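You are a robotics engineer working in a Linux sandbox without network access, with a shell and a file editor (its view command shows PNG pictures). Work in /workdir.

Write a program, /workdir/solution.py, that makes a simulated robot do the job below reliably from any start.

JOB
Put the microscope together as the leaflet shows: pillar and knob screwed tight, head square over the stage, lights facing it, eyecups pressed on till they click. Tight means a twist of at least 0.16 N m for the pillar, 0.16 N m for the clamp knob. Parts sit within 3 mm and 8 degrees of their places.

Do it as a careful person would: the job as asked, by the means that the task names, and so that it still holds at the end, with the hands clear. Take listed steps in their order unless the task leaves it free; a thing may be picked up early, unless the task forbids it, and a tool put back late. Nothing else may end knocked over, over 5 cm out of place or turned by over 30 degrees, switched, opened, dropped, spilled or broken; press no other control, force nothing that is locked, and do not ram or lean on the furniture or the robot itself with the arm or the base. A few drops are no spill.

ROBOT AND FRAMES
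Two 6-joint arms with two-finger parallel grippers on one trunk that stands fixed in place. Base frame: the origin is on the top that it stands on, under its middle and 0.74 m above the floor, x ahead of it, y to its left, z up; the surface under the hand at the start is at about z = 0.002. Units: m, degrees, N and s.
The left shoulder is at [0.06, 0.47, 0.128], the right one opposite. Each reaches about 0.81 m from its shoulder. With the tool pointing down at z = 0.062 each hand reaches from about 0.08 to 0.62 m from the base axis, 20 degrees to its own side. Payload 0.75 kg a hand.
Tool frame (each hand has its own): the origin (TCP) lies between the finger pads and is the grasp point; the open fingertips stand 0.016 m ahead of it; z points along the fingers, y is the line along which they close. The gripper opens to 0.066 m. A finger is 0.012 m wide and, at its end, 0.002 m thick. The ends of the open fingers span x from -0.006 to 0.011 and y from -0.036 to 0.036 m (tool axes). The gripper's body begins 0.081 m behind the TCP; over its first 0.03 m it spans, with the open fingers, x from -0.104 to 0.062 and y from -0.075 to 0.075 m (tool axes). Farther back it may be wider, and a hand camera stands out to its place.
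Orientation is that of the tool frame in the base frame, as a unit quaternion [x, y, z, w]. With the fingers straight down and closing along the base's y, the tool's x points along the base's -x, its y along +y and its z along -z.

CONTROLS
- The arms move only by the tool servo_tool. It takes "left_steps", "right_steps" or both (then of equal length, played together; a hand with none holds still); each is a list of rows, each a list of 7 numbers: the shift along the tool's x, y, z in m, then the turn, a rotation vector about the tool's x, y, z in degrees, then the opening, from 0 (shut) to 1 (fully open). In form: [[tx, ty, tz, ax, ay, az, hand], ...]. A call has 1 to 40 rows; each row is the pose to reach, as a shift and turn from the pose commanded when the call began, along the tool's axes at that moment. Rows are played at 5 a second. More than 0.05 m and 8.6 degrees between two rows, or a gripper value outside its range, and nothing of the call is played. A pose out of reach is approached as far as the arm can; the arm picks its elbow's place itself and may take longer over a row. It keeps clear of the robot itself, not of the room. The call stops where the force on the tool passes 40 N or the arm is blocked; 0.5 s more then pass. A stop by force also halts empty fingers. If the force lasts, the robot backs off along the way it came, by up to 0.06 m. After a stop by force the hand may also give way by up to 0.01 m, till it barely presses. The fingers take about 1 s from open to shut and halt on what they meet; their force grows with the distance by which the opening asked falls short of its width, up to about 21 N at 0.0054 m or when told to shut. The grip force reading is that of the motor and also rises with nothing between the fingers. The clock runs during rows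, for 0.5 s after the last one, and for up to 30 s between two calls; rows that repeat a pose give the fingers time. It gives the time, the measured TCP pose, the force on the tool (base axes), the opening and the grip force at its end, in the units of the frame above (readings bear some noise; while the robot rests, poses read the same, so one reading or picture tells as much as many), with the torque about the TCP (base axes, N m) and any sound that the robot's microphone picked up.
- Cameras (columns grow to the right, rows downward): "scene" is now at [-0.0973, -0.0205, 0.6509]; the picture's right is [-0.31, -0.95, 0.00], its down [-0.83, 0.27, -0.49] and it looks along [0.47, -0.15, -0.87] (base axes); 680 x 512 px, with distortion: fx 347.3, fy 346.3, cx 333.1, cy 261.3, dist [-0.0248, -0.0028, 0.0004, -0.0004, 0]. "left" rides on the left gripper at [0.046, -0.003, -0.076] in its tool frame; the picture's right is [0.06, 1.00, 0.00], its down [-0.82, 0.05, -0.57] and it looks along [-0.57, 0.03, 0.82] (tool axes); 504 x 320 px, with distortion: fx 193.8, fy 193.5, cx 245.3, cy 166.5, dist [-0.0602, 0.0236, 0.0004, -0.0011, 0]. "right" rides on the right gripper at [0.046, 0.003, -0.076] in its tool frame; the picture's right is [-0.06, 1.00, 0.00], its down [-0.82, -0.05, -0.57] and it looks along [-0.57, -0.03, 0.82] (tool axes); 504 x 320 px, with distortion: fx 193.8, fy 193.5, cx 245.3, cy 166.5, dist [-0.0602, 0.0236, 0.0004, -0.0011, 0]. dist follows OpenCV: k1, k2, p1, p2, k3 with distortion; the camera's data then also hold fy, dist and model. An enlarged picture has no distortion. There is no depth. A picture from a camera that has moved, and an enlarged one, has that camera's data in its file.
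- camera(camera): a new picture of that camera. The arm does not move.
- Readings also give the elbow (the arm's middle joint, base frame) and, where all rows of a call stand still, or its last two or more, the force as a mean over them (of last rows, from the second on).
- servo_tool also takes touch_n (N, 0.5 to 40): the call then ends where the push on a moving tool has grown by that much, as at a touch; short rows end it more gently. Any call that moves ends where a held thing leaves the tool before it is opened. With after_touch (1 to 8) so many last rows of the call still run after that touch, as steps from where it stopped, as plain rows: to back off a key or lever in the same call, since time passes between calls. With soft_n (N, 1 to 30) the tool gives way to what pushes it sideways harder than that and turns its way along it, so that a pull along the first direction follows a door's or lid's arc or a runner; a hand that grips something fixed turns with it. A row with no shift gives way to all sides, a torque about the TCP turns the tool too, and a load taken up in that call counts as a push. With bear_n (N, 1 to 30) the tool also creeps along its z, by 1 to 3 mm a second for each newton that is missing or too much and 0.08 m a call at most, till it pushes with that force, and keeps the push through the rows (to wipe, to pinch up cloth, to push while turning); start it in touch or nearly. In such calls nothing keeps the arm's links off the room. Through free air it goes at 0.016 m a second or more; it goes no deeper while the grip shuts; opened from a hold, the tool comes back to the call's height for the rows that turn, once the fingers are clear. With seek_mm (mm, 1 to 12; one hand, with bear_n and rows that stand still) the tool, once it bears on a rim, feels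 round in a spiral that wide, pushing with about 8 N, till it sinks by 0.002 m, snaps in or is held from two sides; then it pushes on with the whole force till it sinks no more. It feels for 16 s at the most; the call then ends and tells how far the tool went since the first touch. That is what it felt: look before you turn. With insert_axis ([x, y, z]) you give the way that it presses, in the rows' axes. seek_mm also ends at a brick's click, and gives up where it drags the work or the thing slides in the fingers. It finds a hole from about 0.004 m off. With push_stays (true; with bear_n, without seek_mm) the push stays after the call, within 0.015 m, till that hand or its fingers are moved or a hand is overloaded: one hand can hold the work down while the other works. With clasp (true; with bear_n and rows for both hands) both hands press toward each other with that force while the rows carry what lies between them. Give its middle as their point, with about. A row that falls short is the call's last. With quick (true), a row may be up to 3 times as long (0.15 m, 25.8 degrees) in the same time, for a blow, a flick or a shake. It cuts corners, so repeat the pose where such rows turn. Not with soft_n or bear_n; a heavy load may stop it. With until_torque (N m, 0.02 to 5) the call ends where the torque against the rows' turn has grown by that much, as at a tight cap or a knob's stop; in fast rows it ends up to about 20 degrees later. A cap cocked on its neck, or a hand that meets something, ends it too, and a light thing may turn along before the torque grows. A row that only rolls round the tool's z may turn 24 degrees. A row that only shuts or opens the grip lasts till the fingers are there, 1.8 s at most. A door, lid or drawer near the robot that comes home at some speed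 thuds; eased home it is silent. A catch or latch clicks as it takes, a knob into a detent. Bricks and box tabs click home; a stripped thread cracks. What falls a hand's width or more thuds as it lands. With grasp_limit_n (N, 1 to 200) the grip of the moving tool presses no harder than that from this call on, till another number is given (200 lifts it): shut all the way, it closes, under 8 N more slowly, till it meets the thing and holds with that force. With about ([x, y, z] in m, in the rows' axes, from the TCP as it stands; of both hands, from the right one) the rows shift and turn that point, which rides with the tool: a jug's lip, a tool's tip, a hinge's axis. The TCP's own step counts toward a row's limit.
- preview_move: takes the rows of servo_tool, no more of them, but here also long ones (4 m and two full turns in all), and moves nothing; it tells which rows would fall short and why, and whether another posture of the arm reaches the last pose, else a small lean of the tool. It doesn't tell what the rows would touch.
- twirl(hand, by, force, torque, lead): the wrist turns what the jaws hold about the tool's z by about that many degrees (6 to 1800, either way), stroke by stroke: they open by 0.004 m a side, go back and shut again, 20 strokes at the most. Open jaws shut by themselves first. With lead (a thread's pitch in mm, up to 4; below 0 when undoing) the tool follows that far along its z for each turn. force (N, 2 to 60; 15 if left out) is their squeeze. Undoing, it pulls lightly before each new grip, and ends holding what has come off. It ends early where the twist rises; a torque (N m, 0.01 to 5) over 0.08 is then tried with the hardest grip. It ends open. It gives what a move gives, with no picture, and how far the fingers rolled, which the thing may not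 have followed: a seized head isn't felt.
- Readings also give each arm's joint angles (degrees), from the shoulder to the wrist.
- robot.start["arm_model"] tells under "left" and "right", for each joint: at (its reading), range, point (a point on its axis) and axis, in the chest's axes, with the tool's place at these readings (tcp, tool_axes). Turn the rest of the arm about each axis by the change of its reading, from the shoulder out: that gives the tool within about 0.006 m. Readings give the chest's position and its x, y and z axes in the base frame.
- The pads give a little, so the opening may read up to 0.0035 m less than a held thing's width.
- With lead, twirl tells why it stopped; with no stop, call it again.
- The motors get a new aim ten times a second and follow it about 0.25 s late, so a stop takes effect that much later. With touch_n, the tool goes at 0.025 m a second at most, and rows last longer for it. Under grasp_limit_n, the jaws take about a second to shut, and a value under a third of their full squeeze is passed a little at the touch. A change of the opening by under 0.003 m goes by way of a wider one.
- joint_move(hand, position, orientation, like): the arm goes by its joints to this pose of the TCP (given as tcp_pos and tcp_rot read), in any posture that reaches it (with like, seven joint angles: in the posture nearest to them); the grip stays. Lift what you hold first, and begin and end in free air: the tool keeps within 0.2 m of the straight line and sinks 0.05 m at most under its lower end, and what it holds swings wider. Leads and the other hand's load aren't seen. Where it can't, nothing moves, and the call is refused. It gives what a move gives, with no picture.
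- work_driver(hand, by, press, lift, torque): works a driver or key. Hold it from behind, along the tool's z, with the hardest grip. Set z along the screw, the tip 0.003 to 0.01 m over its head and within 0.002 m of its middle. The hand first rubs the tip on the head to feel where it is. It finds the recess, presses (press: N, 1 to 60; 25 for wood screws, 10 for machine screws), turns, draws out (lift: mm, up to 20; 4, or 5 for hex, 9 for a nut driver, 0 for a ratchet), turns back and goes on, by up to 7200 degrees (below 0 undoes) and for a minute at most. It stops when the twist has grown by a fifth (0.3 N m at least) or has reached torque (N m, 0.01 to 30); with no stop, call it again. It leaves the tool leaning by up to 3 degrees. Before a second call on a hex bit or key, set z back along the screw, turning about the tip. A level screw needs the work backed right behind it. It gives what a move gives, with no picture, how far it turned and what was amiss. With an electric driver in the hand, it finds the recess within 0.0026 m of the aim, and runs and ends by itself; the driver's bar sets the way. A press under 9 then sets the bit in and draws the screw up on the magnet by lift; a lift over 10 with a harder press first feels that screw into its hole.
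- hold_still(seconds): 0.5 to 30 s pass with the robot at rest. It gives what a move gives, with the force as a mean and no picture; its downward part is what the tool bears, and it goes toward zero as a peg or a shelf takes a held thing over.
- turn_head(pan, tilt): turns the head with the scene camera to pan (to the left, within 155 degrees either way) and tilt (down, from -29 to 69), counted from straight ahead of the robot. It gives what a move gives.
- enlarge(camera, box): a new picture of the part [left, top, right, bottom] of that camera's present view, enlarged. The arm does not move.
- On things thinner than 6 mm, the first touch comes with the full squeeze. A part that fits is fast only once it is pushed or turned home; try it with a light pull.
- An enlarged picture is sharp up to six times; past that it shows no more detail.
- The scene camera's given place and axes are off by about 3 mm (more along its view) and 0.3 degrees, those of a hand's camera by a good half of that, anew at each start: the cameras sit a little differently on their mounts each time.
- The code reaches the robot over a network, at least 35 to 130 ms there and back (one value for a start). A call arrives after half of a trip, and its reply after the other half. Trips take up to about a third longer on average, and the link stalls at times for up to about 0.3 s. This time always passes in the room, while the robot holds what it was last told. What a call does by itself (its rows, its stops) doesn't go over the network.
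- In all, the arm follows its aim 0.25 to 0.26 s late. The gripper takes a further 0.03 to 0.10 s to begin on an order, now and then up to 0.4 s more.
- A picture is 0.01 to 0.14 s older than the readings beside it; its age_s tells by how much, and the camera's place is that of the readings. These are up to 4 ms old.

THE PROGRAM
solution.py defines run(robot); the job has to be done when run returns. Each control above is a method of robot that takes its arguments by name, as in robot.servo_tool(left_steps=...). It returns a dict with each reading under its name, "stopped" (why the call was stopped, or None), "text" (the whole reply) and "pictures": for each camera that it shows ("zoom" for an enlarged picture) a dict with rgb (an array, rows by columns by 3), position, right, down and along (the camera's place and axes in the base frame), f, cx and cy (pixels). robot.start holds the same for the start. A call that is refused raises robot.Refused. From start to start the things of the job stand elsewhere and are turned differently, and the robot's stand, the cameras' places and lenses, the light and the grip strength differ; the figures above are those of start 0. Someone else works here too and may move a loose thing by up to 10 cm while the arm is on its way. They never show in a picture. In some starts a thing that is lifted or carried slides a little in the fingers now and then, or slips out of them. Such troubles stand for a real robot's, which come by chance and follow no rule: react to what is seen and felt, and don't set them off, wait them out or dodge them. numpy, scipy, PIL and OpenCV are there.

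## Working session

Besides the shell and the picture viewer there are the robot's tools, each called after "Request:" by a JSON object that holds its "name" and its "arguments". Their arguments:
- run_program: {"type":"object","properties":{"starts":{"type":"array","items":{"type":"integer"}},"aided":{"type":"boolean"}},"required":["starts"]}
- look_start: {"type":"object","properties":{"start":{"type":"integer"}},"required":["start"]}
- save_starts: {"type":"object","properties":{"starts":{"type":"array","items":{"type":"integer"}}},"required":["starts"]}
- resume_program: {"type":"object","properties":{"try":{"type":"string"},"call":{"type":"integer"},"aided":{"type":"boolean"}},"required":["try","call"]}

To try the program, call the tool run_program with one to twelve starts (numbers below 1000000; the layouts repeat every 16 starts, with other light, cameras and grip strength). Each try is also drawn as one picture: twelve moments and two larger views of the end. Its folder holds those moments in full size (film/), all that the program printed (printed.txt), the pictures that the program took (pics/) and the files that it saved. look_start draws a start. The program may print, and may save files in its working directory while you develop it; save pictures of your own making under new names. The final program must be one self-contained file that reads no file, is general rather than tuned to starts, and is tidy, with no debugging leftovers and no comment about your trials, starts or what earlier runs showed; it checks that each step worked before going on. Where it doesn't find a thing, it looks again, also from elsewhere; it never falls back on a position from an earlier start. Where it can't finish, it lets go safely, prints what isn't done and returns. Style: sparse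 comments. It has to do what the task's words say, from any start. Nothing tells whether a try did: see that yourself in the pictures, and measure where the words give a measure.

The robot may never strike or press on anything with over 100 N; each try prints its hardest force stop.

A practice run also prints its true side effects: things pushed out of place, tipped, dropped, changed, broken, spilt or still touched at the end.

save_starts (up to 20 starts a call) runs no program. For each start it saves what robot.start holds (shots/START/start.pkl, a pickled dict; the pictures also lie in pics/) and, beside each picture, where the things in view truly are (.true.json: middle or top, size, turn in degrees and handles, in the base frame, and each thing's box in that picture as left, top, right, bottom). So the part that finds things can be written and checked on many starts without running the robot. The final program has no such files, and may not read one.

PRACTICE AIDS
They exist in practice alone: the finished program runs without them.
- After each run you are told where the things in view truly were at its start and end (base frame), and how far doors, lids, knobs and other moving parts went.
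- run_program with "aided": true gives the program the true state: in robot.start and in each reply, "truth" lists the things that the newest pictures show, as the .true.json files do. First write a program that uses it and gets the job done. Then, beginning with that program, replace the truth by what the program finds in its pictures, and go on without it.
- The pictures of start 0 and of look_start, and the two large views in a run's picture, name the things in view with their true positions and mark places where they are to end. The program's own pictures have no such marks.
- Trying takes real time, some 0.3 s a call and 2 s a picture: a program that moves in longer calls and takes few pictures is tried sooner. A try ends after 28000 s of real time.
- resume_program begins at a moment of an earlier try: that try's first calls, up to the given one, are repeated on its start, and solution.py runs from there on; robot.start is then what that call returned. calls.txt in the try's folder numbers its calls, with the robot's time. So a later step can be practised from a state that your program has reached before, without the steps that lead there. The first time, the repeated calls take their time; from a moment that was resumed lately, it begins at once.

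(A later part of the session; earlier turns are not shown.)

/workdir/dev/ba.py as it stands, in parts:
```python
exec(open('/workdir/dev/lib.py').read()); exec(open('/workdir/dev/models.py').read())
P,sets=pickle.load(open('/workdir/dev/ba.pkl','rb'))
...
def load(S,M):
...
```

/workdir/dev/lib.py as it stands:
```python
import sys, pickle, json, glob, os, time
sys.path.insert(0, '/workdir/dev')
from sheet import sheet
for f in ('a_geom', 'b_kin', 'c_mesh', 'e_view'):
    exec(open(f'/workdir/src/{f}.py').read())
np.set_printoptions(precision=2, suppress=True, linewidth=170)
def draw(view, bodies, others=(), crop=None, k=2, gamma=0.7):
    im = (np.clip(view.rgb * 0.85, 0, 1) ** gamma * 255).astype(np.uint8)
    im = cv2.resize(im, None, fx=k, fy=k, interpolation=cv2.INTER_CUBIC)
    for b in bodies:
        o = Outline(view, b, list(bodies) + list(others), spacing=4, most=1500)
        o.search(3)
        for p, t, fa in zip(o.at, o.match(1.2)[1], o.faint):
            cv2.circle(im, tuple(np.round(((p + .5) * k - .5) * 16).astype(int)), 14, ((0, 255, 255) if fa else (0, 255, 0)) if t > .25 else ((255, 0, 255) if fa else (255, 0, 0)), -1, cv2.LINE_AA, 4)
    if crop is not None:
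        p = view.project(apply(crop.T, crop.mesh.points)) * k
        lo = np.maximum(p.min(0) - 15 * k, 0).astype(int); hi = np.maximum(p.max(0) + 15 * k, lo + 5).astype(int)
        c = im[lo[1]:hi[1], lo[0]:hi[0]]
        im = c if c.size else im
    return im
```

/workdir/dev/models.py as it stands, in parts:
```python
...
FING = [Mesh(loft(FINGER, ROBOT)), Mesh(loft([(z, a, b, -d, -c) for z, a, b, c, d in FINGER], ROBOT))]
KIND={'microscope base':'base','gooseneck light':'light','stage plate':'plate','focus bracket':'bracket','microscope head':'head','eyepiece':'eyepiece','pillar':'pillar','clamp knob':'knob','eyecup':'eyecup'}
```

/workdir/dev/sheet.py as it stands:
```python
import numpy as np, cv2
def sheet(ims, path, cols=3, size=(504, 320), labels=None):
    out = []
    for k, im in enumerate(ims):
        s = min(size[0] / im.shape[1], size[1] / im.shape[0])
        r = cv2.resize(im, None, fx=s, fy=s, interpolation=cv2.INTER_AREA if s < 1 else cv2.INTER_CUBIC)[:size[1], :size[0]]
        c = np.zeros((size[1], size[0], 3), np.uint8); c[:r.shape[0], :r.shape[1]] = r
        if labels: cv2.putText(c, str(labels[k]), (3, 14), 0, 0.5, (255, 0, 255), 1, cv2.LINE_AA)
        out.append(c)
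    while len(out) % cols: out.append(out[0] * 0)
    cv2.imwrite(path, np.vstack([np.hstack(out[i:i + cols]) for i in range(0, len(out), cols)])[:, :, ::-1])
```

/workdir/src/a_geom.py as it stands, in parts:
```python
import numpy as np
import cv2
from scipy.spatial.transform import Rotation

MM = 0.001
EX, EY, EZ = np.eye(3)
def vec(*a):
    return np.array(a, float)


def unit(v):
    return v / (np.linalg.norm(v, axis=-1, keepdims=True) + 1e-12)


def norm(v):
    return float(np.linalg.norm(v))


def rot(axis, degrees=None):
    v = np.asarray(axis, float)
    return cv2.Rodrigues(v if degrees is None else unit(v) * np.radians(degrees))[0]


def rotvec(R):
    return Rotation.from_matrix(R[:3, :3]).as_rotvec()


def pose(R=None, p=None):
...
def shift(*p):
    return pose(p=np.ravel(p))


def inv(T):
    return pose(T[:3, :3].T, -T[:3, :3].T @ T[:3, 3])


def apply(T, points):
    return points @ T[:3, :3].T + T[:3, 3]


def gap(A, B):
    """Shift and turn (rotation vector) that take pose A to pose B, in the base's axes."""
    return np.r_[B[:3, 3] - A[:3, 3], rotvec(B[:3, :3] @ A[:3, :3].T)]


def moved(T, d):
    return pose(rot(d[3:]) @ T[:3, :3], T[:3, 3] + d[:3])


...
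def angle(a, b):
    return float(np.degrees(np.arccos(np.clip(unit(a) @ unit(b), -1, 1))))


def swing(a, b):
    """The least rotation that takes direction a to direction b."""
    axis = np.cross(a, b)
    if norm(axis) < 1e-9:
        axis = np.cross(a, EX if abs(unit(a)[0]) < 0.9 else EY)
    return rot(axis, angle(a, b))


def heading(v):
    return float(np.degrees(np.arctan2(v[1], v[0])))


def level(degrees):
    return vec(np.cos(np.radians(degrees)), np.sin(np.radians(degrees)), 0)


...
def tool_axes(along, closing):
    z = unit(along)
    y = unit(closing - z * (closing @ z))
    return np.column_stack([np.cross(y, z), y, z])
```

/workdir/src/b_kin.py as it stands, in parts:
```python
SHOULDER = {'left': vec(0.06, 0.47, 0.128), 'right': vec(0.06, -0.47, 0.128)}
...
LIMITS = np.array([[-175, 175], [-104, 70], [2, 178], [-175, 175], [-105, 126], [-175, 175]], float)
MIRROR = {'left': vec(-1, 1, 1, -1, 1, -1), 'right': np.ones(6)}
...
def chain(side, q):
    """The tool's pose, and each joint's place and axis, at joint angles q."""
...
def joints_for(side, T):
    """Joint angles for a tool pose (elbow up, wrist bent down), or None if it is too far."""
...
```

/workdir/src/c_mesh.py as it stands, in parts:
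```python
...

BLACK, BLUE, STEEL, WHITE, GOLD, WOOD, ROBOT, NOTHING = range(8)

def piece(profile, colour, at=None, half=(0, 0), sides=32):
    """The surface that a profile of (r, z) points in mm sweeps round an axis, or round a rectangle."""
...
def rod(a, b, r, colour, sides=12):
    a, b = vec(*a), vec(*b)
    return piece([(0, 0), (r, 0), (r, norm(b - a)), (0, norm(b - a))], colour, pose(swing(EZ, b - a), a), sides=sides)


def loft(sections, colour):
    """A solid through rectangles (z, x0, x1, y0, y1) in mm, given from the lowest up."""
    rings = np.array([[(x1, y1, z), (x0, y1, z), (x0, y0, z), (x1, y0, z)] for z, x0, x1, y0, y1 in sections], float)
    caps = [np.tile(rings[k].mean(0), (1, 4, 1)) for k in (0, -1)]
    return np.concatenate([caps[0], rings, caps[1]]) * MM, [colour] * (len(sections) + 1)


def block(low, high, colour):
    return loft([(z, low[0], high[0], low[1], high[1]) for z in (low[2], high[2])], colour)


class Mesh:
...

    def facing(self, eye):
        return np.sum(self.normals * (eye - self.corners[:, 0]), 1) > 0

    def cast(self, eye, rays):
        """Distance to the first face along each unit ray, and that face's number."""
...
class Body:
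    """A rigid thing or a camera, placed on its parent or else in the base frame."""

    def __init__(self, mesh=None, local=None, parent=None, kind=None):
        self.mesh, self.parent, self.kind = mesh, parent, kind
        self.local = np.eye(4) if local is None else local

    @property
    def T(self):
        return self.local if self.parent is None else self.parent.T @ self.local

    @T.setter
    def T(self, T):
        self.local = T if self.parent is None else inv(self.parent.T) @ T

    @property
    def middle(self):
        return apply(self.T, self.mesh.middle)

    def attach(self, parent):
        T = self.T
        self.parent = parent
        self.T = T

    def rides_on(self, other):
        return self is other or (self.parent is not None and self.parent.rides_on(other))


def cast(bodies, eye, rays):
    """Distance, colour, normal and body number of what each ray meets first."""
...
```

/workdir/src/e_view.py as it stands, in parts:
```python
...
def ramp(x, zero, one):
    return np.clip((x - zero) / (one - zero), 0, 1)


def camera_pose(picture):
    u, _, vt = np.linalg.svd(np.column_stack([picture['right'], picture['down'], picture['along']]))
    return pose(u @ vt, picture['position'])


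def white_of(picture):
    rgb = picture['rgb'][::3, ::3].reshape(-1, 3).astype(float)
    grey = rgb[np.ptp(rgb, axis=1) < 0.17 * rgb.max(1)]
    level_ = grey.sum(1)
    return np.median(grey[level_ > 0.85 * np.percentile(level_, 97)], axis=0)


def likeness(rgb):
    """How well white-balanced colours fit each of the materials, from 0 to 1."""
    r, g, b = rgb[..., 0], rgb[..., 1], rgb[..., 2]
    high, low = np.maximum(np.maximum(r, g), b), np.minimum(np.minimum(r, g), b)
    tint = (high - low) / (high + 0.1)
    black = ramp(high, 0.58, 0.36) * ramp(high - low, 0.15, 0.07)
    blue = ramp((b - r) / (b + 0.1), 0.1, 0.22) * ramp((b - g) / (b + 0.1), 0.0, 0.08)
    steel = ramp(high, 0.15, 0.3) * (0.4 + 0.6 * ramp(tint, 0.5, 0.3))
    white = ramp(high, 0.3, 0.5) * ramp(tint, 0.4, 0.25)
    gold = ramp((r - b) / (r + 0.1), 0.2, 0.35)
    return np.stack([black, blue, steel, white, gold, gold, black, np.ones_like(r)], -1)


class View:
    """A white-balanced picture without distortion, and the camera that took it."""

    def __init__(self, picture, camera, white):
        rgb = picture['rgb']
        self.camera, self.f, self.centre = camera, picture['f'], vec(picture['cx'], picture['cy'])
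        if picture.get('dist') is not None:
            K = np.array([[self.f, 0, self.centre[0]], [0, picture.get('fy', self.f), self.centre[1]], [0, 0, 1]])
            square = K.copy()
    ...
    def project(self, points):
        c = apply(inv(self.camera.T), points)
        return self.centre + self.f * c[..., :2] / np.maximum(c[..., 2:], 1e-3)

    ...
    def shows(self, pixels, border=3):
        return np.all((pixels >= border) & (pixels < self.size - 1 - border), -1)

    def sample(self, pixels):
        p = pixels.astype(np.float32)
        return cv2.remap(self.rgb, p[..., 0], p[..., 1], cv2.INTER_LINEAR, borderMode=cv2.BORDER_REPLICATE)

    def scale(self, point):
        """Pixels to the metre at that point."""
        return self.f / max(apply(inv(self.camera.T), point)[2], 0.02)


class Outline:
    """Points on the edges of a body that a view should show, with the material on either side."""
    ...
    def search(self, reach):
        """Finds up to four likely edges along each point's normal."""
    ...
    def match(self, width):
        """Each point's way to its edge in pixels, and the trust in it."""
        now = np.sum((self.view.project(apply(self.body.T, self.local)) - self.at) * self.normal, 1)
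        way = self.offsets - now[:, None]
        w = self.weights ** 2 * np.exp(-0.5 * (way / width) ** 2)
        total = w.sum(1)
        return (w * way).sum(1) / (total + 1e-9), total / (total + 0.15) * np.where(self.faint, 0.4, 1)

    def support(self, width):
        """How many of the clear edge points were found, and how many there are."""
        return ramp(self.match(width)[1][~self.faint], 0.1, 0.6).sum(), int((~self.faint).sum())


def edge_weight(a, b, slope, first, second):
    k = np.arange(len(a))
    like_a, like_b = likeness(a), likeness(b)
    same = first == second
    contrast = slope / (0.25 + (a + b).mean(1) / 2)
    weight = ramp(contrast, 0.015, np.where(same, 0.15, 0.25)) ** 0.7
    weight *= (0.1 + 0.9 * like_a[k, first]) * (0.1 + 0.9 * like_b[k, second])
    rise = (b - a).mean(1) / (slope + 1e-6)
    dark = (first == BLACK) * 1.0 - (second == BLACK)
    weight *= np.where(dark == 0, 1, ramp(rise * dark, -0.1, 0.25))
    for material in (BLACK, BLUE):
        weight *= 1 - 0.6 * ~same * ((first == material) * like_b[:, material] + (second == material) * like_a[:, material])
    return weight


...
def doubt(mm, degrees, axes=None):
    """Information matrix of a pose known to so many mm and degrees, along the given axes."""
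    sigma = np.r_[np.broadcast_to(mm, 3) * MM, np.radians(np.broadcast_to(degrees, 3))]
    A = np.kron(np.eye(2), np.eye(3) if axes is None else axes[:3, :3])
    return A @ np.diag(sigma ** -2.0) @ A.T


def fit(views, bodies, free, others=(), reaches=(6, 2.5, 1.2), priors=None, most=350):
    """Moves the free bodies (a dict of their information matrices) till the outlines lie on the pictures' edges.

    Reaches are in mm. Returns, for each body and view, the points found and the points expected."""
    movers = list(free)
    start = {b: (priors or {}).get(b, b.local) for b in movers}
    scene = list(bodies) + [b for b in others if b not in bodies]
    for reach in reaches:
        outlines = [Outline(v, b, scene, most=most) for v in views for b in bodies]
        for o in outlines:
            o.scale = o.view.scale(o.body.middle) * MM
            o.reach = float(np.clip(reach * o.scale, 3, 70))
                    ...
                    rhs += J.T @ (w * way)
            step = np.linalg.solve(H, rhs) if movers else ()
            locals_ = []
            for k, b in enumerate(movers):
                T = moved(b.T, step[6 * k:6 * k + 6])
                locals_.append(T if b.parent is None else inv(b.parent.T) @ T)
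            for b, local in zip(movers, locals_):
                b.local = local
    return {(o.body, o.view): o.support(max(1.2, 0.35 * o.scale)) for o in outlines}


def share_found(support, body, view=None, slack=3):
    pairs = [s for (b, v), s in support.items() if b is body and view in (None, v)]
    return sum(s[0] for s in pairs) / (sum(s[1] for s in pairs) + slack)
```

```bash
cd /workdir && python - <<'E'
s=open('src/c_mesh.py').read()
s=s.replace("BLACK, BLUE, STEEL, WHITE, GOLD, WOOD, ROBOT, NOTHING = range(8)","BLUE, BLACK, GREY, WOOD, WHITE, STEEL, ROBOT, NOTHING = range(8)")
s=s.replace('''    def facing(self, eye):''','''    @cached_property
    def skin(self):
        """Points about 3 mm apart all over the surface."""
        points = []
        for a, b, c, d in self.corners[self.areas > 0]:
            s, t = (np.linspace(0, 1, int(max(norm(e), norm(f)) / (2 * MM)) + 2) for e, f in ((b - a, c - d), (d - a, c - b)))
            s, t = s[:, None, None], t[:, None]
            points.append(((a + s * (b - a)) * (1 - t) + (d + s * (c - d)) * t).reshape(-1, 3))
        points = np.concatenate(points)
        return points[np.unique(np.round(points / (3 * MM)), axis=0, return_index=True)[1]]

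    def facing(self, eye):''')
open('src/c_mesh.py','w').write(s)
s=open('src/a_geom.py').read()
s=s.replace("import numpy as np\nimport cv2\n","from functools import cached_property\n\nimport cv2\nimport numpy as np\nfrom scipy.spatial import cKDTree\n")
open('src/a_geom.py','w').write(s)
s=open('src/e_view.py').read()
s=s.replace('''    gold = ramp((r - b) / (r + 0.1), 0.2, 0.35)
    return np.stack([black, blue, steel, white, gold, gold, black, np.ones_like(r)], -1)''','''    grey = ramp(high, 0.75, 0.55) * ramp(high - low, 0.14, 0.07)
    wood = ramp((r - b) / (r + 0.1), 0.2, 0.35)
    return np.stack([blue, black, grey, wood, white, steel, black, np.ones_like(r)], -1)''')
s=s.replace("for material in (BLACK, BLUE):","for material in (BLUE, BLACK, WOOD):")
open('src/e_view.py','w').write(s)
E
cat > src/d_parts.py <<'E'


# ---------------------------------------------------------------- the parts (sizes in mm)

STAGE, STUD, SOCKET, TUBE = -35.1, 61.9, 54.1, 31.0
NECK = [(0, 0, 36.8), (0, 0, 54.2), (3.9, 0, 62.3), (10, 0, 64.6)]


def socket(x, y, foot, top, colour):
    rings, colours = piece([(5.5, foot), (5.5, top), (0.1, top), (0.1, foot)], colour, shift(x, y, 0), (4.4, 4.4), 12)
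    rings[2:] = piece([(0.1, top), (0.1, foot)], colour, shift(x, y, 0), (5.3, 5.3), 12)[0]
    return rings, colours


MESHES = {
    'base': Mesh(
        piece([(0, 0), (21.6, 0), (21.6, 17), (0, 17)], WHITE, half=(48.4, 71.4), sides=16),
        piece([(36.4, 17), (36.4, 18.4), (30.8, 18.4), (30.8, 17.7), (0, 17.7)], [WHITE] * 3 + [BLACK], shift(0, STAGE, 0)),
        piece([(20.2, 17), (20.2, 20), (4.6, 20), (4.6, 30), (0, 30)], [WHITE, WHITE, STEEL, STEEL], shift(0, STUD, 0), sides=24),
        *[socket(x, STAGE, 17, 28.4, BLACK) for x in (-SOCKET, SOCKET)]),
    'plate': Mesh(piece([(0, 0), (29.8, 0), (29.8, 8), (0, 8)], BLUE, sides=48)),
    'light': Mesh(
        block((-4.75, -4.75, 0), (4.75, 4.75, 10), STEEL),
        piece([(0, 10), (7.8, 10), (7.8, 33.9), (5, 36.8), (0, 36.8)], BLACK, sides=24),
        *[rod(a, b, 2.8, STEEL) for a, b in zip(NECK, NECK[1:])],
        piece([(0, 0), (4.4, 0), (6.9, 4.1), (6.9, 14.8), (5, 14.8), (0, 14.8)], [BLACK] * 4 + [STEEL],
              pose(rot(EY, 128), (9.2, 0, 64.8)), sides=24)),
    'pillar': Mesh(piece([(0, 0), (15, 0), (15, 95), (10, 95), (10, 138), (3.6, 138), (3.6, 148), (0, 148)], STEEL)),
    'bracket': Mesh(
        piece([(10.2, 0), (17, 0), (17, 44.5), (10.2, 44.5), (10.2, 0)], WHITE, shift(0, STUD - STAGE, 0)),
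        piece([(25.3, 13.5), (31, 13.5), (31, 30), (25.3, 30), (25.3, 13.5)], WHITE),
        block((-15.8, 28.4, 1), (15.8, 82.5, 43.4), WHITE),
        *[rod((s * 15.9, 47.3, 23.6), (s * 28.5, 47.3, 23.6), 13.8, BLACK, 24) for s in (-1, 1)]),
    'knob': Mesh(piece([(0, 0), (9.9, 0), (9.9, 12.1), (16.6, 12.1), (16.6, 23), (0, 23)], BLACK)),
    'head': Mesh(
        piece([(0, 0), (24.3, 0), (24.3, 10.5), (24.3, 15), (24.3, 42.3)], [BLACK, BLACK, WOOD, BLACK]),
        piece([(0, 42.3), (16, 42.3), (16, 74.6), (11, 79.7), (0, 79.7)], WHITE, half=(32, 11.5), sides=16),
        *[piece([(14.9, 79.7), (14.9, 103), (12.6, 103), (11.6, 101), (11.6, 81), (0, 81)], BLACK, shift(x, 0, 0))
          for x in (-TUBE, TUBE)]),
    'eyepiece': Mesh(piece([(0, 0), (11.35, 0), (11.35, 18.8), (14.7, 18.8), (14.7, 32.8), (12.9, 32.8), (12.9, 37.3),
                            (11.8, 39.2), (8, 39.2), (0, 39.2)], [STEEL] * 2 + [BLACK] * 6 + [BLUE])),
    'eyecup': Mesh(piece([(13.8, 0), (16.5, 0), (16.5, 5), (19, 18.8), (15.5, 18.8), (13.8, 5), (13.8, 0)],
                         [GREY, BLACK, BLACK, GREY, GREY, GREY])),
    'rack': Mesh(
        piece([(0, 0), (3, 0), (3, 10), (0, 10)], WOOD, half=(25, 82), sides=8),
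        *[socket(0, y, 10, 22, WOOD) for y in (-55, 7)], rod((0, 62, 10), (0, 62, 22), 5, WOOD)),
}
COUNT = {'base': 1, 'head': 1, 'bracket': 1, 'rack': 1, 'pillar': 1, 'plate': 1, 'eyepiece': 2, 'eyecup': 2, 'knob': 1, 'light': 2}
ROUND = ('plate', 'pillar', 'knob', 'eyepiece', 'eyecup')

# The directions in a part that can point up when it rests: the usual ones, and those after a fall.
USUAL = {kind: [EZ] for kind in COUNT} | {
    'pillar': [EZ, vec(1, 0, 0)],
    'light': [vec(-0.96, 0, 0.28)] + [vec(x, s * y, z) for x, y, z in ((-0.07, 1, 0.02), (-0.7, 0.7, 0.1), (0.6, 0.8, 0)) for s in (-1, 1)]}
FALLEN = {
    'eyepiece': [vec(1, 0, -0.17), vec(1, 0, 0), -EZ], 'eyecup': [vec(1, 0, -0.13), -EZ], 'knob': [vec(1, 0, -0.5), EX, -EZ],
    'head': [EY, -EY, -EZ], 'bracket': [-EZ, vec(1, 0.15, 0), vec(-1, 0.15, 0)]}

FINGER = [(-81, -25, 22, 5.7, 21.5), (-61, -25, 23, 5.7, 21.5), (-54, -26, 29, 5, 21), (-47, -24, 27, 4.4, 19),
          (-41, -22, 20.5, 3.8, 17), (16.3, -2.5, 7.7, 0, 2.6)]
FINGERS = [Mesh(loft(FINGER, ROBOT)), Mesh(loft([(z, x0, x1, -y1, -y0) for z, x0, x1, y0, y1 in FINGER], ROBOT))]
PALM = Mesh(block((-32, -75, -111), (32, 75, -81), ROBOT), block((30, -16, -111), (62, 16, -64), ROBOT),
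            block((-104, -30, -155), (-30, 30, -88), ROBOT), block((-45, -45, -240), (45, 45, -111), ROBOT))


def resting(kind, up, yaw=0.0, at=(0, 0), floor=0.001):
    """The pose of a part that lies on the floor with its middle over a point."""
    mesh, R = MESHES[kind], rot(EZ, yaw) @ swing(up, EZ)
    return pose(R, np.r_[at[:2] - (R @ mesh.middle)[:2], floor - (mesh.points @ R[2]).min()])
E
cat > src/f_scan.py <<'E'


# ---------------------------------------------------------------- finding parts

MAP_SCALE = 1100
DOWN = np.column_stack([-EY, -EX, -EZ])


def map_of(views, area):
    """The views of one camera, joined as if it had looked straight down at the area (x0, x1, y0, y1)."""
    x0, x1, y0, y1 = area
    eye = views[0].eye
    size = int((y1 - y0) * MAP_SCALE), int((x1 - x0) * MAP_SCALE)
    top = View(np.zeros((size[1], size[0], 3), np.float32), eye[2] * MAP_SCALE,
               vec(y1 - eye[1], x1 - eye[0]) * MAP_SCALE, Body(local=pose(DOWN, eye)))
    top.seen = np.zeros(size[::-1], bool)
    for view in views:
        H = view.K @ view.camera.T[:3, :3].T @ DOWN @ np.linalg.inv(top.K)
        rgb, seen = (cv2.warpPerspective(a, H, size, flags=cv2.INTER_LINEAR | cv2.WARP_INVERSE_MAP)
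                     for a in (view.rgb, np.ones(view.rgb.shape[:2], np.float32)))
        seen = seen > 0.999
        top.rgb[seen] = rgb[seen]
        top.seen |= seen
    return top


def edge_maps(top):
    """For each material and each of 16 directions, how well an edge of it shows near each pixel."""
    gx, gy = (cv2.Sobel(top.rgb, -1, *d) / 4 for d in ((1, 0), (0, 1)))
    xx, yy, xy = (np.sum(a * b, 2) for a, b in ((gx, gx), (gy, gy), (gx, gy)))
    slope = np.sqrt((xx + yy + np.hypot(xx - yy, 2 * xy)) / 2) * cv2.erode(top.seen.astype(np.uint8), np.ones((7, 7)))
    v, u = np.nonzero(slope > 0.04)
    turn = np.arctan2(2 * xy[v, u], (xx - yy)[v, u]) / 2
    at, normal = np.column_stack([u, v]), np.column_stack([np.cos(turn), np.sin(turn)])
    pick = lambda a, k: a[tuple(np.clip(np.round(at + k * normal), 0, top.size - 1).astype(int).T[::-1])]
    ridge = slope[v, u] >= np.maximum(pick(slope, 1), pick(slope, -1))
    sides = pick(top.rgb, -2.3)[ridge], pick(top.rgb, 2.3)[ridge]
    v, u, turn = v[ridge], u[ridge], turn[ridge] * 8 / np.pi
    maps = np.zeros((ROBOT, 16) + slope.shape, np.uint8)
    for material in range(ROBOT):
        for flip in (0, 1):
            weight = edge_weight(sides[flip], sides[1 - flip], slope[v, u], np.full(len(v), material), np.full(len(v), NOTHING))
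            for k in (-1, 0, 1):
                way = np.round(turn).astype(int) + k
                maps[material, (way + 8 * flip) % 16, v, u] = 255 * weight * ramp(np.abs(way - turn), 1.6, 0.7)
        for layer in maps[material]:
            layer[:] = np.maximum(cv2.dilate(layer, np.ones((3, 3))), cv2.dilate(layer, np.ones((7, 7))) // 4 * 3)
    return maps


def scan(top, maps, kind, ups, area, most):
    """The likeliest poses of a part in the area, from laying its outline over the edge maps."""
    mesh, eye = MESHES[kind], top.eye
    step = 0.003 if mesh.radius < 0.05 else 0.004
    x, y = np.meshgrid(np.arange(area[0], area[1], step), np.arange(area[2], area[3], step))
    spots = ((eye[1] - y) + 1j * (eye[0] - x)).ravel().astype(np.complex64)
    probe = View(np.empty((4000, 4000, 0)), top.f, vec(2000, 2000), top.camera)
    height, width = maps.shape[2:]
    band = np.round(np.abs(spots) / (0.25 * eye[2]) - 0.5)
    found = []
    for up in ups:
        still = kind in ROUND and abs(up[2]) == 1
        yaws = [0] if still else np.linspace(0, 360, int(np.clip(900 * mesh.radius, 24, 80)), endpoint=False)
        for b in np.unique(band):
            radius, here = (b + 0.5) * 0.25 * eye[2], spots[band == b]
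            far, outward = np.abs(here), here / (np.abs(here) + 1e-9)
            turn = np.angle(here) * 8 / np.pi
            for yaw in yaws:
                body = Body(mesh, resting(kind, up, yaw, eye[:2] - (0, radius)))
                o = Outline(probe, body, spacing=3, most=120)
                k = np.flatnonzero(~o.faint)
                k = k[np.argsort(np.arange(len(k)) * 0.618 % 1)]
                points = apply(body.T, o.local[k]) - eye
                offset = (-points[:, 1] - radius - 1j * points[:, 0]).astype(np.complex64)
                gain = (-top.f / points[:, 2]).astype(np.float32)
                way = np.arctan2(o.normal[k, 1], o.normal[k, 0]) * 8 / np.pi + 8 * (o.sides[0, k] > o.sides[1, k]) + 32.5
                material = o.sides[:, k].min(0)
                alive, total = np.arange(len(here)), np.zeros(len(here))
                for part, need in ((slice(0, 5), 0.25), (slice(5, 16), 0.35), (slice(16, None), 0.4)):
                    p = (far[alive, None] + offset[part]) * gain[part] * outward[alive, None]
                    u = np.clip(p.real + top.centre[0] + 0.5, 0, width - 1).astype(int)
                    v = np.clip(p.imag + top.centre[1] + 0.5, 0, height - 1).astype(int)
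                    total[alive] += maps[material[part], (turn[alive, None] + way[part]).astype(int) & 15, v, u].sum(1)
                    alive = alive[total[alive] > need * 255 * min(part.stop or len(k), len(k))]
                for i in alive[np.argsort(-total[alive])[:40]]:
                    found.append((total[i] / 255 / len(k), up, yaw - turn[i] * 22.5, eye[:2] - (here[i].imag, here[i].real)))
    poses = []
    for _, up, yaw, at in sorted(found, key=lambda f: -f[0])[:1500]:
        T = resting(kind, up, yaw, at)
        if all(apart(kind, T, other) > 0.012 for other in poses):
            poses.append(T)
            if len(poses) == most:
                break
    return poses


def apart(kind, A, B):
    """How far the farthest point of a part moves from one pose to the other."""
    points = MESHES[kind].points[::7]
    if kind in ROUND:
        points = points * EZ
    return float(np.linalg.norm(apply(A, points) - apply(B, points), axis=1).max())


def colour_share(view, body, others):
    """How much of the body's visible surface has its proper colour, and how much of it is in view."""
    points = apply(body.T, body.mesh.skin[::max(1, len(body.mesh.skin) // 300)])
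    at = view.project(points)
    rays = view.rays(at)
    _, colour, _, who = cast([body] + [b for b in others if b is not body], view.eye, rays)
    mine = (who == 0) & view.shows(at)
    if not mine.any():
        return 0.0, 0.0
    return float(likeness(view.sample(at[None, mine])[0])[np.arange(mine.sum()), colour[mine]].mean()), float(mine.mean())


def quality(view, body, others):
    """From 0 to 1: how well the view bears out that the body is where it is thought to be."""
    o = Outline(view, body, others, spacing=4)
    if len(o.at) < 12:
        return 0.0
    width = max(1.2, 0.4 * view.scale(body.middle) * MM)
    o.search(3 * width)
    found = ramp(o.match(width)[1] / np.where(o.faint, 0.4, 1), 0.1, 0.7)
    weight = np.where(o.faint, 0.3, 1)
    colours, visible = colour_share(view, body, others)
    return float(found @ weight / (weight.sum() + 2) * ramp(colours, 0.3, 0.85) * ramp(visible, -0.5, 0.6))


def lying_doubt(body):
    """What is known of a part's pose from its lying on the table, or on something low."""
    if body.kind == 'light' or body.T[2, 2] < 0.9:
        along = unit(body.T[:3, 2] * (1, 1, 0) + 1e-6)
        return doubt((6, 6, 2), (25, 6, 20), np.column_stack([along, np.cross(EZ, along), EZ]))
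    tilt = 1.5 if body.kind in ROUND else 0.3
    return doubt((6, 6, 0.7), (tilt, tilt, 20))


def detect(top, wanted, known, area, ups=USUAL):
    """Bodies for the wanted kinds, the plainest ones first."""
    maps, offers = edge_maps(top), []
    for kind in dict.fromkeys(wanted):
        for T in scan(top, maps, kind, ups.get(kind, []), area, 24 if kind == 'light' else 8):
            body = Body(MESHES[kind], T, kind=kind)
            fit([top], [body], {body: lying_doubt(body)}, known, (4, 2.5, 1.5), most=150)
            offers.append(body)
    wanted, bodies = list(wanted), []
    while offers:
        others = known + bodies
        scores = [quality(top, b, others) for b in offers]
        best = offers[int(np.argmax([s * (1 + 2 * b.mesh.radius) for s, b in zip(scores, offers)]))]
        best.score = scores[offers.index(best)]
        if best.score < 0.45:
            break
        offers.remove(best)
        if not any(overlap(best, b) for b in others):
            bodies.append(best)
            wanted.remove(best.kind)
        offers = [b for b in offers if b.kind in wanted]
    return bodies


def overlap(a, b):
    """Whether two bodies claim the same room."""
    if norm(a.middle - b.middle) > a.mesh.radius + b.mesh.radius:
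        return False
    if a.mesh.radius > b.mesh.radius:
        a, b = b, a
    near = cKDTree(apply(b.T, b.mesh.skin)).query(apply(a.T, a.mesh.skin))[0]
    return np.mean(near < 0.004) > (0.3 if a.kind != 'light' or b.kind == 'light' else 0.5)
E
python - <<'E'
s=open('/workdir/src/e_view.py').read()
old=s[s.index("class View:"):s.index("    @property\n    def eye")]
new='''def view_of(picture, camera, white):
    rgb, f, centre = picture['rgb'], picture['f'], vec(picture['cx'], picture['cy'])
    if picture.get('dist') is not None:
        lens = [np.array([[f, 0, centre[0]], [0, fy, centre[1]], [0, 0, 1]]) for fy in (picture.get('fy', f), f)]
        rgb = cv2.undistort(rgb, lens[0], np.asarray(picture['dist'], float), None, lens[1])
    return View(cv2.GaussianBlur((rgb / white).astype(np.float32), (0, 0), 0.7), f, centre, camera)


class View:
    """A white-balanced picture without distortion, and the camera that took it."""

    def __init__(self, rgb, f, centre, camera):
        self.rgb, self.f, self.centre, self.camera = rgb, f, centre, camera
        self.K = np.array([[f, 0, centre[0]], [0, f, centre[1]], [0, 0, 1]])
        self.size = vec(rgb.shape[1], rgb.shape[0])

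'''
open('/workdir/src/e_view.py','w').write(s.replace(old,new))
s=open('/workdir/dev/lib.py').read()
s=s.replace("for f in ('a_geom', 'b_kin', 'c_mesh', 'e_view'):\n    exec(open(f'/workdir/src/{f}.py').read())","for f in sorted(glob.glob('/workdir/src/*.py')):\n    exec(compile(open(f).read(),f,'exec'))")
s+="KIND={'microscope base':'base','gooseneck light':'light','stage plate':'plate','focus bracket':'bracket','microscope head':'head','eyepiece':'eyepiece','pillar':'pillar','clamp knob':'knob','eyecup':'eyecup'}\n"
open('/workdir/dev/lib.py','w').write(s)
E
cat > dev/t_scan.py <<'E'
import os; os.environ['OMP_NUM_THREADS']=os.environ['OPENBLAS_NUM_THREADS']='1'
exec(open('/workdir/dev/lib.py').read())
AREA=(0.04,0.62,-0.6,0.27)
for s in eval(sys.argv[1]):
    D=pickle.load(open(glob.glob(f'/workdir/runs/00[56]_start{s}/data.pkl')[0],'rb'))
    t0=time.time()
    cam=Body(None,camera_pose(D['scene'])); white=white_of(D['scene'])
    top=map_of([view_of(p,cam,white) for p in [D['scene']]+D['tiles']],(0.02,0.74,-0.68,0.32))
    B=detect(top,[k for k,n in COUNT.items() for _ in range(n)],[],AREA)
    out=[]
    for t in D['truth']:
        k=KIND.get(t['name'])
        if k:
            c=[b for b in B if b.kind==k]
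            d=[norm((b.middle-t['centre'])[:2]) for b in c]
            out.append(f"{k[:4]} {min(d)*1000:.0f}/{c[np.argmin(d)].score:.2f}"+('!!!' if min(d)>0.015 else '') if c else k+' MISSING!!!')
    print(s,f'{time.time()-t0:.0f}s',' '.join(out),'rack',[round(b.score,2) for b in B if b.kind=='rack'],flush=True)
    cv2.imwrite(f'/tmp/scan{s}.png',draw(top,B,k=1)[...,::-1])
E
python dev/t_scan.py "[0,1]" & python dev/t_scan.py "[7,8]"; wait
```

```text
7 26s base 5/0.97 ligh 3/0.78 ligh 4/0.92 plat 4/0.85 brac 3/0.86 head 3/0.91 eyep 4/0.88 eyep 3/0.90 pill 3/0.95 knob 3/0.93 eyec 4/0.92 eyec 4/0.90 rack [0.94]
0 26s base 1/0.94 ligh 2/0.87 ligh 2/0.82 plat 3/0.93 brac 3/0.90 head 3/0.89 eyep 3/0.89 eyep 3/0.91 pill 3/0.92 knob 5/0.94 eyec 4/0.92 eyec 3/0.97 rack [0.91]
8 23s base 0/0.96 ligh 3/0.93 ligh 3/0.89 plat 3/0.95 brac 1/0.95 head 0/0.93 eyep 1/0.90 eyep 1/0.90 pill 1/0.93 knob 3/0.95 eyec 1/0.92 eyec 1/0.94 rack [0.96]
1 24s base 8/0.96 ligh 6/0.87 ligh 6/0.92 plat 5/0.86 brac 9/0.91 head 7/0.90 eyep 8/0.92 eyep 8/0.91 pill 8/0.93 knob 6/0.94 eyec 9/0.95 eyec 7/0.93 rack [0.94]
```

```bash
cd /workdir && python dev/t_scan.py "[2,3,4,5,6,9]" & cd /workdir && python dev/t_scan.py "[10,11,12,13,14,15]"; wait
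```

```text
10 23s base 3/0.93 ligh 2/0.79 ligh 2/0.92 plat 2/0.93 brac 3/0.85 head 2/0.92 eyep 2/0.88 eyep 3/0.90 pill 1/0.90 knob 3/0.92 eyec 2/0.92 eyec 2/0.97 rack [0.94]
2 23s base 3/0.96 ligh 1/0.93 ligh 2/0.87 plat 2/0.95 brac 3/0.93 head 2/0.94 eyep 3/0.92 eyep 3/0.90 pill 2/0.95 knob 3/0.94 eyec 3/0.94 eyec 2/0.95 rack [0.94]
11 23s base 4/0.96 ligh 8/0.87 ligh 6/0.88 plat 7/0.93 brac 4/0.94 head 5/0.87 eyep 5/0.85 eyep 4/0.91 pill 7/0.95 knob 8/0.94 eyec 4/0.96 eyec 5/0.95 rack [0.94]
3 23s base 4/0.93 ligh 5/0.94 ligh 6/0.86 plat 5/0.94 brac 5/0.88 head 4/0.92 eyep 5/0.92 eyep 5/0.93 pill 5/0.91 knob 8/0.95 eyec 5/0.94 eyec 5/0.94 rack [0.94]
12 21s base 6/0.96 ligh 11/0.96 ligh 5/0.95 plat 7/0.94 brac 5/0.94 head 5/0.92 eyep 9/0.90 eyep 7/0.89 pill 10/0.93 knob 9/0.95 eyec 9/0.94 eyec 10/0.94 rack [0.95]
4 23s base 3/0.95 ligh 4/0.88 ligh 3/0.93 plat 3/0.97 brac 5/0.93 head 5/0.95 eyep 4/0.93 eyep 6/0.89 pill 3/0.90 knob 3/0.94 eyec 1/0.91 eyec 3/0.94 rack [0.94]
13 22s base 2/0.95 ligh 7/0.86 ligh 5/0.91 plat 1/0.95 brac 2/0.87 head 2/0.93 eyep 2/0.87 eyep 2/0.91 pill 2/0.94 knob 3/0.95 eyec 2/0.93 eyec 2/0.93 rack [0.94]
5 22s base 2/0.96 ligh 3/0.85 ligh 0/0.69 plat 4/0.96 brac 1/0.93 head 3/0.90 eyep 2/0.90 eyep 3/0.87 pill 3/0.92 knob 4/0.93 eyec 5/0.94 eyec 2/0.94 rack [0.85]
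14 22s base 4/0.97 ligh 8/0.85 ligh 8/0.83 plat 7/0.94 brac 4/0.93 head 5/0.92 eyep 6/0.94 eyep 6/0.92 pill 6/0.94 knob 7/0.93 eyec 6/0.92 eyec 8/0.92 rack [0.95]
6 21s base 3/0.96 ligh 5/0.71 ligh 4/0.91 plat 2/0.95 brac 4/0.92 head 3/0.94 eyep 2/0.86 eyep 3/0.89 pill 2/0.97 knob 1/0.93 eyec 1/0.92 eyec 2/0.94 rack [0.9]
15 21s base 3/0.96 ligh 0/0.94 ligh 2/0.92 plat 3/0.93 brac 3/0.86 head 3/0.90 eyep 3/0.89 eyep 3/0.90 pill 2/0.95 knob 2/0.93 eyec 2/0.93 eyec 2/0.95 rack [0.94]Traceback (most recent call last):
  File "/workdir/dev/t_scan.py", line 5, in <module>
    D=pickle.load(open(glob.glob(f'/workdir/runs/00[56]_start{s}/data.pkl')[0],'rb'))
                       ~~~~~~~~~~~~~~~~~~~~~~~~~~~~~~~~~~~~~~~~~~~~~~~~~~~~^^^
IndexError: list index out of range
```

```bash
cd /workdir
python - <<'E'
s=open('/workdir/src/e_view.py').read()
s=s.replace("Reaches are in mm. Returns, for each body and view, the points found and the points expected.\"\"\"","Reaches are in mm. Returns the share of the outlines that was found, and the covariance of the free poses.\"\"\"")
s=s.replace("    return {(o.body, o.view): o.support(max(1.2, 0.35 * o.scale)) for o in outlines}\n","    found, sought = np.sum([o.support(max(1.2, 0.35 * o.scale)) for o in outlines], 0)\n    return found / (sought + 5), np.linalg.inv(H)\n")
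s=s[:s.index("\n\ndef share_found")]
open('/workdir/src/e_view.py','w').write(s)
s=open('/workdir/src/c_mesh.py').read()
old=s[s.index("    @cached_property\n    def skin"):s.index("    def facing")]
new='''    def dots(self, spacing):
        """Points about that far apart all over the surface."""
        points = []
        for a, b, c, d in self.corners[self.areas > 0]:
            s, t = (np.linspace(0, 1, int(1.5 * max(norm(e), norm(f)) / spacing) + 2) for e, f in ((b - a, c - d), (d - a, c - b)))
            s, t = s[:, None, None], t[:, None]
            points.append(((a + s * (b - a)) * (1 - t) + (d + s * (c - d)) * t).reshape(-1, 3))
        points = np.concatenate(points)
        return points[np.unique(np.round(points / spacing), axis=0, return_index=True)[1]]

    @cached_property
    def skin(self):
        return self.dots(3 * MM)

'''
open('/workdir/src/c_mesh.py','w').write(s.replace(old,new))
E
cat > src/g_arm.py <<'E'


# ---------------------------------------------------------------- the arms

WIDEST = 0.066
PLAY = vec(0.36, 0.5, 0.58, 0.25, 0.18, 0.37)  # degrees by which friction keeps each joint behind its aim
SAG = vec(0, -0.65, -0.55, 0.1, 0, 0)


class Trouble(Exception):
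    pass


def zoom_box(view, points, border):
    at = view.project(points)
    low, high = np.maximum(at.min(0) - border, 0), np.minimum(at.max(0) + border, view.size)
    return [int(v) for v in np.r_[low, high]] if np.all(high - low > 12) else None


class Eye(Body):
    """One of the robot's cameras."""

    def __init__(self, robot, name, picture, parent=None):
        super().__init__(parent=parent)
        self.robot, self.name = robot, name
        self.T, self.white = camera_pose(picture), white_of(picture)
        self.lens = view_of(picture, self, self.white)

    def view(self, balance=False):
        picture = self.robot.camera(camera=self.name)['pictures'][self.name]
        if balance:
            self.white = white_of(picture)
        return view_of(picture, self, self.white)

    def zoom(self, points, border=8):
        """A list with an enlarged view of the points, or with none if they are out of sight."""
        box = zoom_box(self.lens, points, border)
        return [view_of(self.robot.enlarge(camera=self.name, box=box)['pictures']['zoom'], self, self.white)] if box else []


class Arm:
    """An arm, with a running estimate of how its true joints and hand differ from their readings."""

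    def __init__(self, robot, side):
        self.robot, self.side = robot, side
        self.hand = Body(PALM)
        self.fingers = [Body(mesh, parent=self.hand) for mesh in FINGERS]
        self.error = np.zeros(12)
        self.spread = np.diag(np.r_[1.2, 1.2, 1.5, 2.2, 2.5, 2.5, [3 * MM] * 3, [0.006] * 3] ** 2)
        self.q, self.play, self.held, self.opening, self.calibrated = None, np.zeros(6), None, WIDEST, False
        self.read(robot.start)
        self.eye = Eye(robot, side, robot.start['pictures'][side], self.hand)

    @property
    def T(self):
        return self.hand.T

    def true(self, q):
        return moved(chain(self.side, q + self.error[:6])[0], self.error[6:])

    def joints(self, T, margin=1.0):
        """The readings at which the hand truly has this pose, or None if it can't."""
        q = joints_for(self.side, moved(T, -self.error[6:]))
        if q is not None:
            q = q - self.error[:6]
            if np.all((q > LIMITS[:, 0] + margin) & (q < LIMITS[:, 1] - margin)) and q[4] > 8:
                return q
        return None

    def read(self, reply):
        q = joints_for(self.side, pose(Rotation.from_quat(reply[self.side + '_tcp_rot']).as_matrix(), reply[self.side + '_tcp_pos']))
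        if q is None or q[4] < 5:
            q = np.delete(reply[self.side + '_joint angles'], 2) * MIRROR[self.side]
        if self.q is not None:
            travel = np.abs(q - self.q)
            self.spread += np.diag(np.r_[0.03 ** 2 * (travel + travel.mean()), np.repeat([0.1 * MM, 0.0002], 3) ** 2 * (travel.sum() + 10)])
        self.q, self.width, self.hand.T = q, reply[self.side + '_grip_width'], self.true(q)
        for finger, sign in zip(self.fingers, (1, -1)):
            finger.local = shift(0, sign * self.width / 2, 0)
        return reply

    def slopes(self):
        T, places, axes = chain(self.side, self.q + self.error[:6])
        return np.hstack([np.radians(np.vstack([np.cross(axes, T[:3, 3] - places).T, axes.T])), np.eye(6)])

    def doubt(self):
        A = self.slopes()
        return np.linalg.inv(A @ self.spread @ A.T)

    def learn(self, covariance):
        """Takes up the hand's pose as the pictures have just shown it."""
        A, seen = self.slopes(), self.T
        before = A @ self.spread @ A.T
        gain = self.spread @ A.T @ np.linalg.inv(before)
        self.error += gain @ gap(self.true(self.q), seen)
        self.error[6:] += gap(self.true(self.q), seen)
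        self.spread += gain @ (covariance + np.linalg.inv(doubt(0.4, 0.12)) - before) @ gain.T

    def servo(self, rows, **options):
        return self.read(self.robot.servo_tool(**{self.side + '_steps': [[float(v) for v in row] for row in rows]}, **options))

    def stay(self, rows=1, **options):
        return self.servo([[0] * 6 + [self.opening / WIDEST]] * rows, **options)

    def grip(self, opening):
        self.opening = min(opening, WIDEST)
        return self.stay(2)

    def follow(self, path, **options):
        """Plays joint angles, a row each, aiming ahead of the joints' friction."""
        while len(path):
            part, path = path[:20], path[20:]
            start, before, rows = self.q, self.q, []
            origin = inv(chain(self.side, start + self.play + SAG)[0])
            for q in part:
                self.play = np.clip(self.play + 8 * (q - before), -PLAY, PLAY)
                step, before = origin @ chain(self.side, q + self.play + SAG)[0], q
                rows.append(np.r_[step[:3, 3], np.degrees(rotvec(step)), self.opening / WIDEST])
            reply = self.servo(rows, **options)
            still = np.abs(np.ptp(np.vstack([start, part]), axis=0)) < 0.4
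            self.play = np.where(still, np.clip(before + self.play - self.q, -PLAY, PLAY), self.play)
            if reply['stopped']:
                if options:
                    break
                raise Trouble(f'the {self.side} arm was stopped: {reply["stopped"]}')
        return reply

    def paced(self, stations, stride):
        """Rows through the joint angles of the stations, with a gentle start and end."""
        fine = np.concatenate([np.linspace(a, b, int(np.abs(b - a).max() / 4) + 2) for a, b in zip(stations, stations[1:])])
        poses = [chain(self.side, q)[0] for q in fine]
        steps = np.array([gap(a, b) for a, b in zip(poses, poses[1:])])
        cost = np.maximum(np.linalg.norm(steps[:, :3], axis=1) / stride, np.degrees(np.linalg.norm(steps[:, 3:], axis=1)) / 6.5)
        way = np.r_[0, np.cumsum(cost + 1e-9)]
        speeds = np.r_[0.5, np.ones(int(way[-1])), 0.5] if way[-1] > 0.2 else np.ones(1)
        marks = np.cumsum(speeds) / speeds.sum() * way[-1]
        return np.column_stack([np.interp(marks, way, column) for column in fine.T])

    def line(self, A, B, margin=1.0):
        """Joint angles along the straight line between two poses, or None."""
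        d = gap(A, B)
        stations = [self.joints(moved(A, d * s), margin) for s in np.linspace(0, 1, int(norm(d[:3]) / 0.015) + 2)]
        if any(q is None for q in stations) or np.abs(np.diff(stations, axis=0)).max() > 45:
            return None
        return stations

    def glide(self, T, stride=0.015, **options):
        stations = self.line(self.T, T, -5)
        if stations is None:
            raise Trouble(f'the {self.side} arm has no straight way')
        return self.follow(self.paced([self.q] + stations[1:], stride), **options)

    def settle(self, T, mm=0.8):
        for _ in range(4):
            d = gap(self.T, T)
            if norm(d[:3]) < mm * MM and np.degrees(norm(d[3:])) < 0.7 * mm:
                break
            self.glide(T)
E
cat > src/h_plan.py <<'E'


# ---------------------------------------------------------------- planning

TABLE, TIP = 0.002, 16.0
FINGER_DOTS = [np.vstack([p[p[:, 2] > -0.02], q[q[:, 2] <= -0.02]]) for p, q in ((m.skin, m.dots(6 * MM)) for m in FINGERS)]
PALM_DOTS = PALM.dots(11 * MM)
ROBOT_DOTS = Mesh(
    piece([(50, 0), (50, 20), (28, 20), (28, 600)], ROBOT),
    *[piece([(105, 0), (105, 25), (68, 25), (68, 170), (0, 170)], ROBOT, shift(1000 * p * (1, 1, 0))) for p in SHOULDER.values()]).dots(6 * MM)

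# Where each part may be pinched: the point (mm), the width there, and how far the fingertips may reach past the point.
PINCHES = {
    'plate': [((0, 0, 6), 59.6, (3.0,))],
    'light': [((0, 0, z), 15.6, (7.0, 4.5, 2.5)) for z in (23, 27, 19)],
    'pillar': [((0, 0, 83), 30, (13.0,)), ((0, 0, 62), 30, (10.0, 7.0))],
    'bracket': [((0, 74, 30), 31.6, (10.0,))],
    'knob': [((0, 0, 17.5), 33.2, (7.0,))],
    'head': [((0, 0, 66), 55, (6.5,))],
    'eyepiece': [((0, 0, 27), 29.4, (6.0,))],
    'eyecup': [((0, 0, 14), 38, (8.0,))],
}
SCREWED = ('pillar', 'knob')


class Grasp:
    def __init__(self, tool, width, lean, cost):
        self.tool, self.width, self.lean, self.cost = tool, width, lean, cost
        self.opening = min(width + 0.016, WIDEST)


def grasps(part):
    """The tool's poses in the part's frame that pinch it without touching it elsewhere."""
    closings = [EY] if part.kind in ROUND else [EY, -EY] if part.kind == 'head' else [EX, -EX]
    if part.kind == 'light':
        across = unit(np.cross(part.T[2, :3], EZ))
        closings = [across, -across] if part.T[2, 2] < 0.9 else [level(a) for a in range(0, 360, 45)]
    tree, found = cKDTree(part.mesh.skin), []
    for rank, (point, width, depths) in enumerate(PINCHES[part.kind]):
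        for closing in closings:
            for lean in np.arange(-180, 180, 7.5):
                R = tool_axes(rot(closing, lean) @ -EZ, closing)
                for k, depth in enumerate(depths):
                    tool = pose(R, (vec(*point) - R @ (1.0, 0, TIP - depth)) * MM)
                    found.append(Grasp(tool, width * MM, lean, 0.15 * rank + 0.25 * k))
    return found, tree


def finger_dots(width):
    return np.vstack([dots + sign * EY * width / 2 for dots, sign in zip(FINGER_DOTS, (1, -1))])


def twins(kind, T):
    """The poses in which a part looks just the same."""
    if kind not in ROUND:
        return [T, T @ pose(rot(EZ, 180))] if kind == 'head' else [T]
    if abs(T[2, 2]) > 0.9:
        return [T @ pose(rot(EZ, a)) for a in range(0, 360, 15)]
    return [T @ pose(rot(EZ, heading(T[2, :3]) + a)) for a in (0, 180)]


def backed(T, distance):
    return T @ shift(0, 0, -distance)


def raised(T, height):
    return shift(0, 0, height) @ T


class Room:
    """Tells how far a hand and its load stay from everything else."""

    def __init__(self, bodies, walls):
        self.tree = cKDTree(np.vstack([walls, ROBOT_DOTS] + [apply(b.T, b.mesh.skin) for b in bodies]), balanced_tree=False)

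    def free(self, points, most=0.03):
        return min(self.tree.query(points, distance_upper_bound=most)[0].min(), most)

    def around(self, arm, q, widths):
        """The clearance of the fingers, and of the rest of the arm."""
        T, places, _ = chain(arm.side, q + arm.error[:6])
        T = moved(T, arm.error[6:])
        fingers, palm = apply(T, np.vstack([finger_dots(w) for w in widths])), apply(T, PALM_DOTS)
        forearm = self.free(np.linspace(places[2], places[3], 10), 0.09) - 0.05
        return (self.free(fingers, 0.02) if fingers[:, 2].min() > TABLE + 1.5 * MM else 0.0,
                min(self.free(palm, 0.04) - 0.004, palm[:, 2].min() - TABLE, forearm))


def stance_cost(room, arm, T, grasp, ways, watcher):
    """How awkward it is for the arm to work at this tool pose and to leave it by these ways."""
    tilt = angle(T[:3, 2], -EZ)
    if tilt > 62:
        return np.inf
    stances = [arm.joints(P, 6) for P in [T] + ways]
    if any(q is None for q in stances) or np.ptp(stances, axis=0).max() > 45:
        return np.inf
    q = np.array(stances)
    cost = (tilt / 40) ** 2 + 0.3 * (q[0, 3] / 90) ** 2 + 0.3 * (q[0, 5] / 150) ** 4
    cost += 3 * ramp(q[:, 4].min(), 35, 10) + 3 * ramp(q[:, 2].min(), 40, 15)
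    fingers, rest = room.around(arm, stances[0], (grasp.opening, (grasp.opening + grasp.width) / 2, grasp.width))
    for P in ways:
        for s in (0.4, 1):
            middle = arm.joints(moved(T, gap(T, P) * s))
            clear = (0, 0) if middle is None else room.around(arm, middle, (grasp.opening,))
            fingers, rest = min(fingers, clear[0]), min(rest, clear[1])
        if fingers < 1.3 * MM or rest < 6 * MM:
            return np.inf
    cost += 3 * ramp(fingers, 8 * MM, 1 * MM) ** 2 + 3 * ramp(rest, 22 * MM, 5 * MM) ** 2
    sights = apply(T, np.array([[x, y, 0.012] for x in (-0.012, 0.012) for y in (-0.012, 0.012)]))
    return cost + 0.8 * np.mean(cast([Body(PALM, T)], watcher, unit(sights - watcher))[3] >= 0)


def route(room, arm, T, load):
    """Joint stations from where the arm is to a pose, lifted as far as it takes to pass everything."""
    end, best = arm.joints(T), (0.0, None)
    if end is None:
        raise Trouble(f'the {arm.side} arm does not reach')

    def above(P, height):
        Q = raised(P, max(height - P[2, 3], 0))
        inward = unit((SHOULDER[arm.side] - P[:3, 3]) * (1, 1, 0))
        for pull in np.arange(0, 0.2, 0.02):
            q = arm.joints(shift(inward * pull) @ Q)
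            if q is not None and q[2] > 22 or pull == 0 and height <= P[2, 3]:
                return q
        return None

    def clearance(q):
        clear = min(room.around(arm, q, (max(arm.opening, arm.width),)))
        P = arm.true(q)
        points = apply(P, np.vstack([load, [0, 0, TIP * MM]]))
        return min(clear, room.free(points), points[:, 2].min() - TABLE)

    ends = [(arm.T, clearance(arm.q)), (T, clearance(end))]
    for height in np.r_[0, np.arange(min(arm.T[2, 3], T[2, 3]) + 0.03, 0.45, 0.035)]:
        stations = [arm.q, above(arm.T, height), above(T, height), end]
        if any(q is None for q in stations) or max(np.abs(stations[k] - stations[k + 1]).max() for k in (0, 2)) > 100:
            continue
        share = 1.0
        for q in arm.paced(stations, 0.02):
            place = arm.true(q)[:3, 3]
            need = min([0.018] + [0.7 * clear + 0.2 * norm(place - P[:3, 3]) for P, clear in ends])
            share = min(share, clearance(q) / max(need, 1e-4))
            if share < best[0]:
                break
        if share >= 1:
            return stations
        best = max(best, (share, stations), key=lambda b: b[0])
    if best[0] < 0.5:
        raise Trouble(f'the {arm.side} arm has no clear way')
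    return best[1]
E
```

```text
(no output)
```

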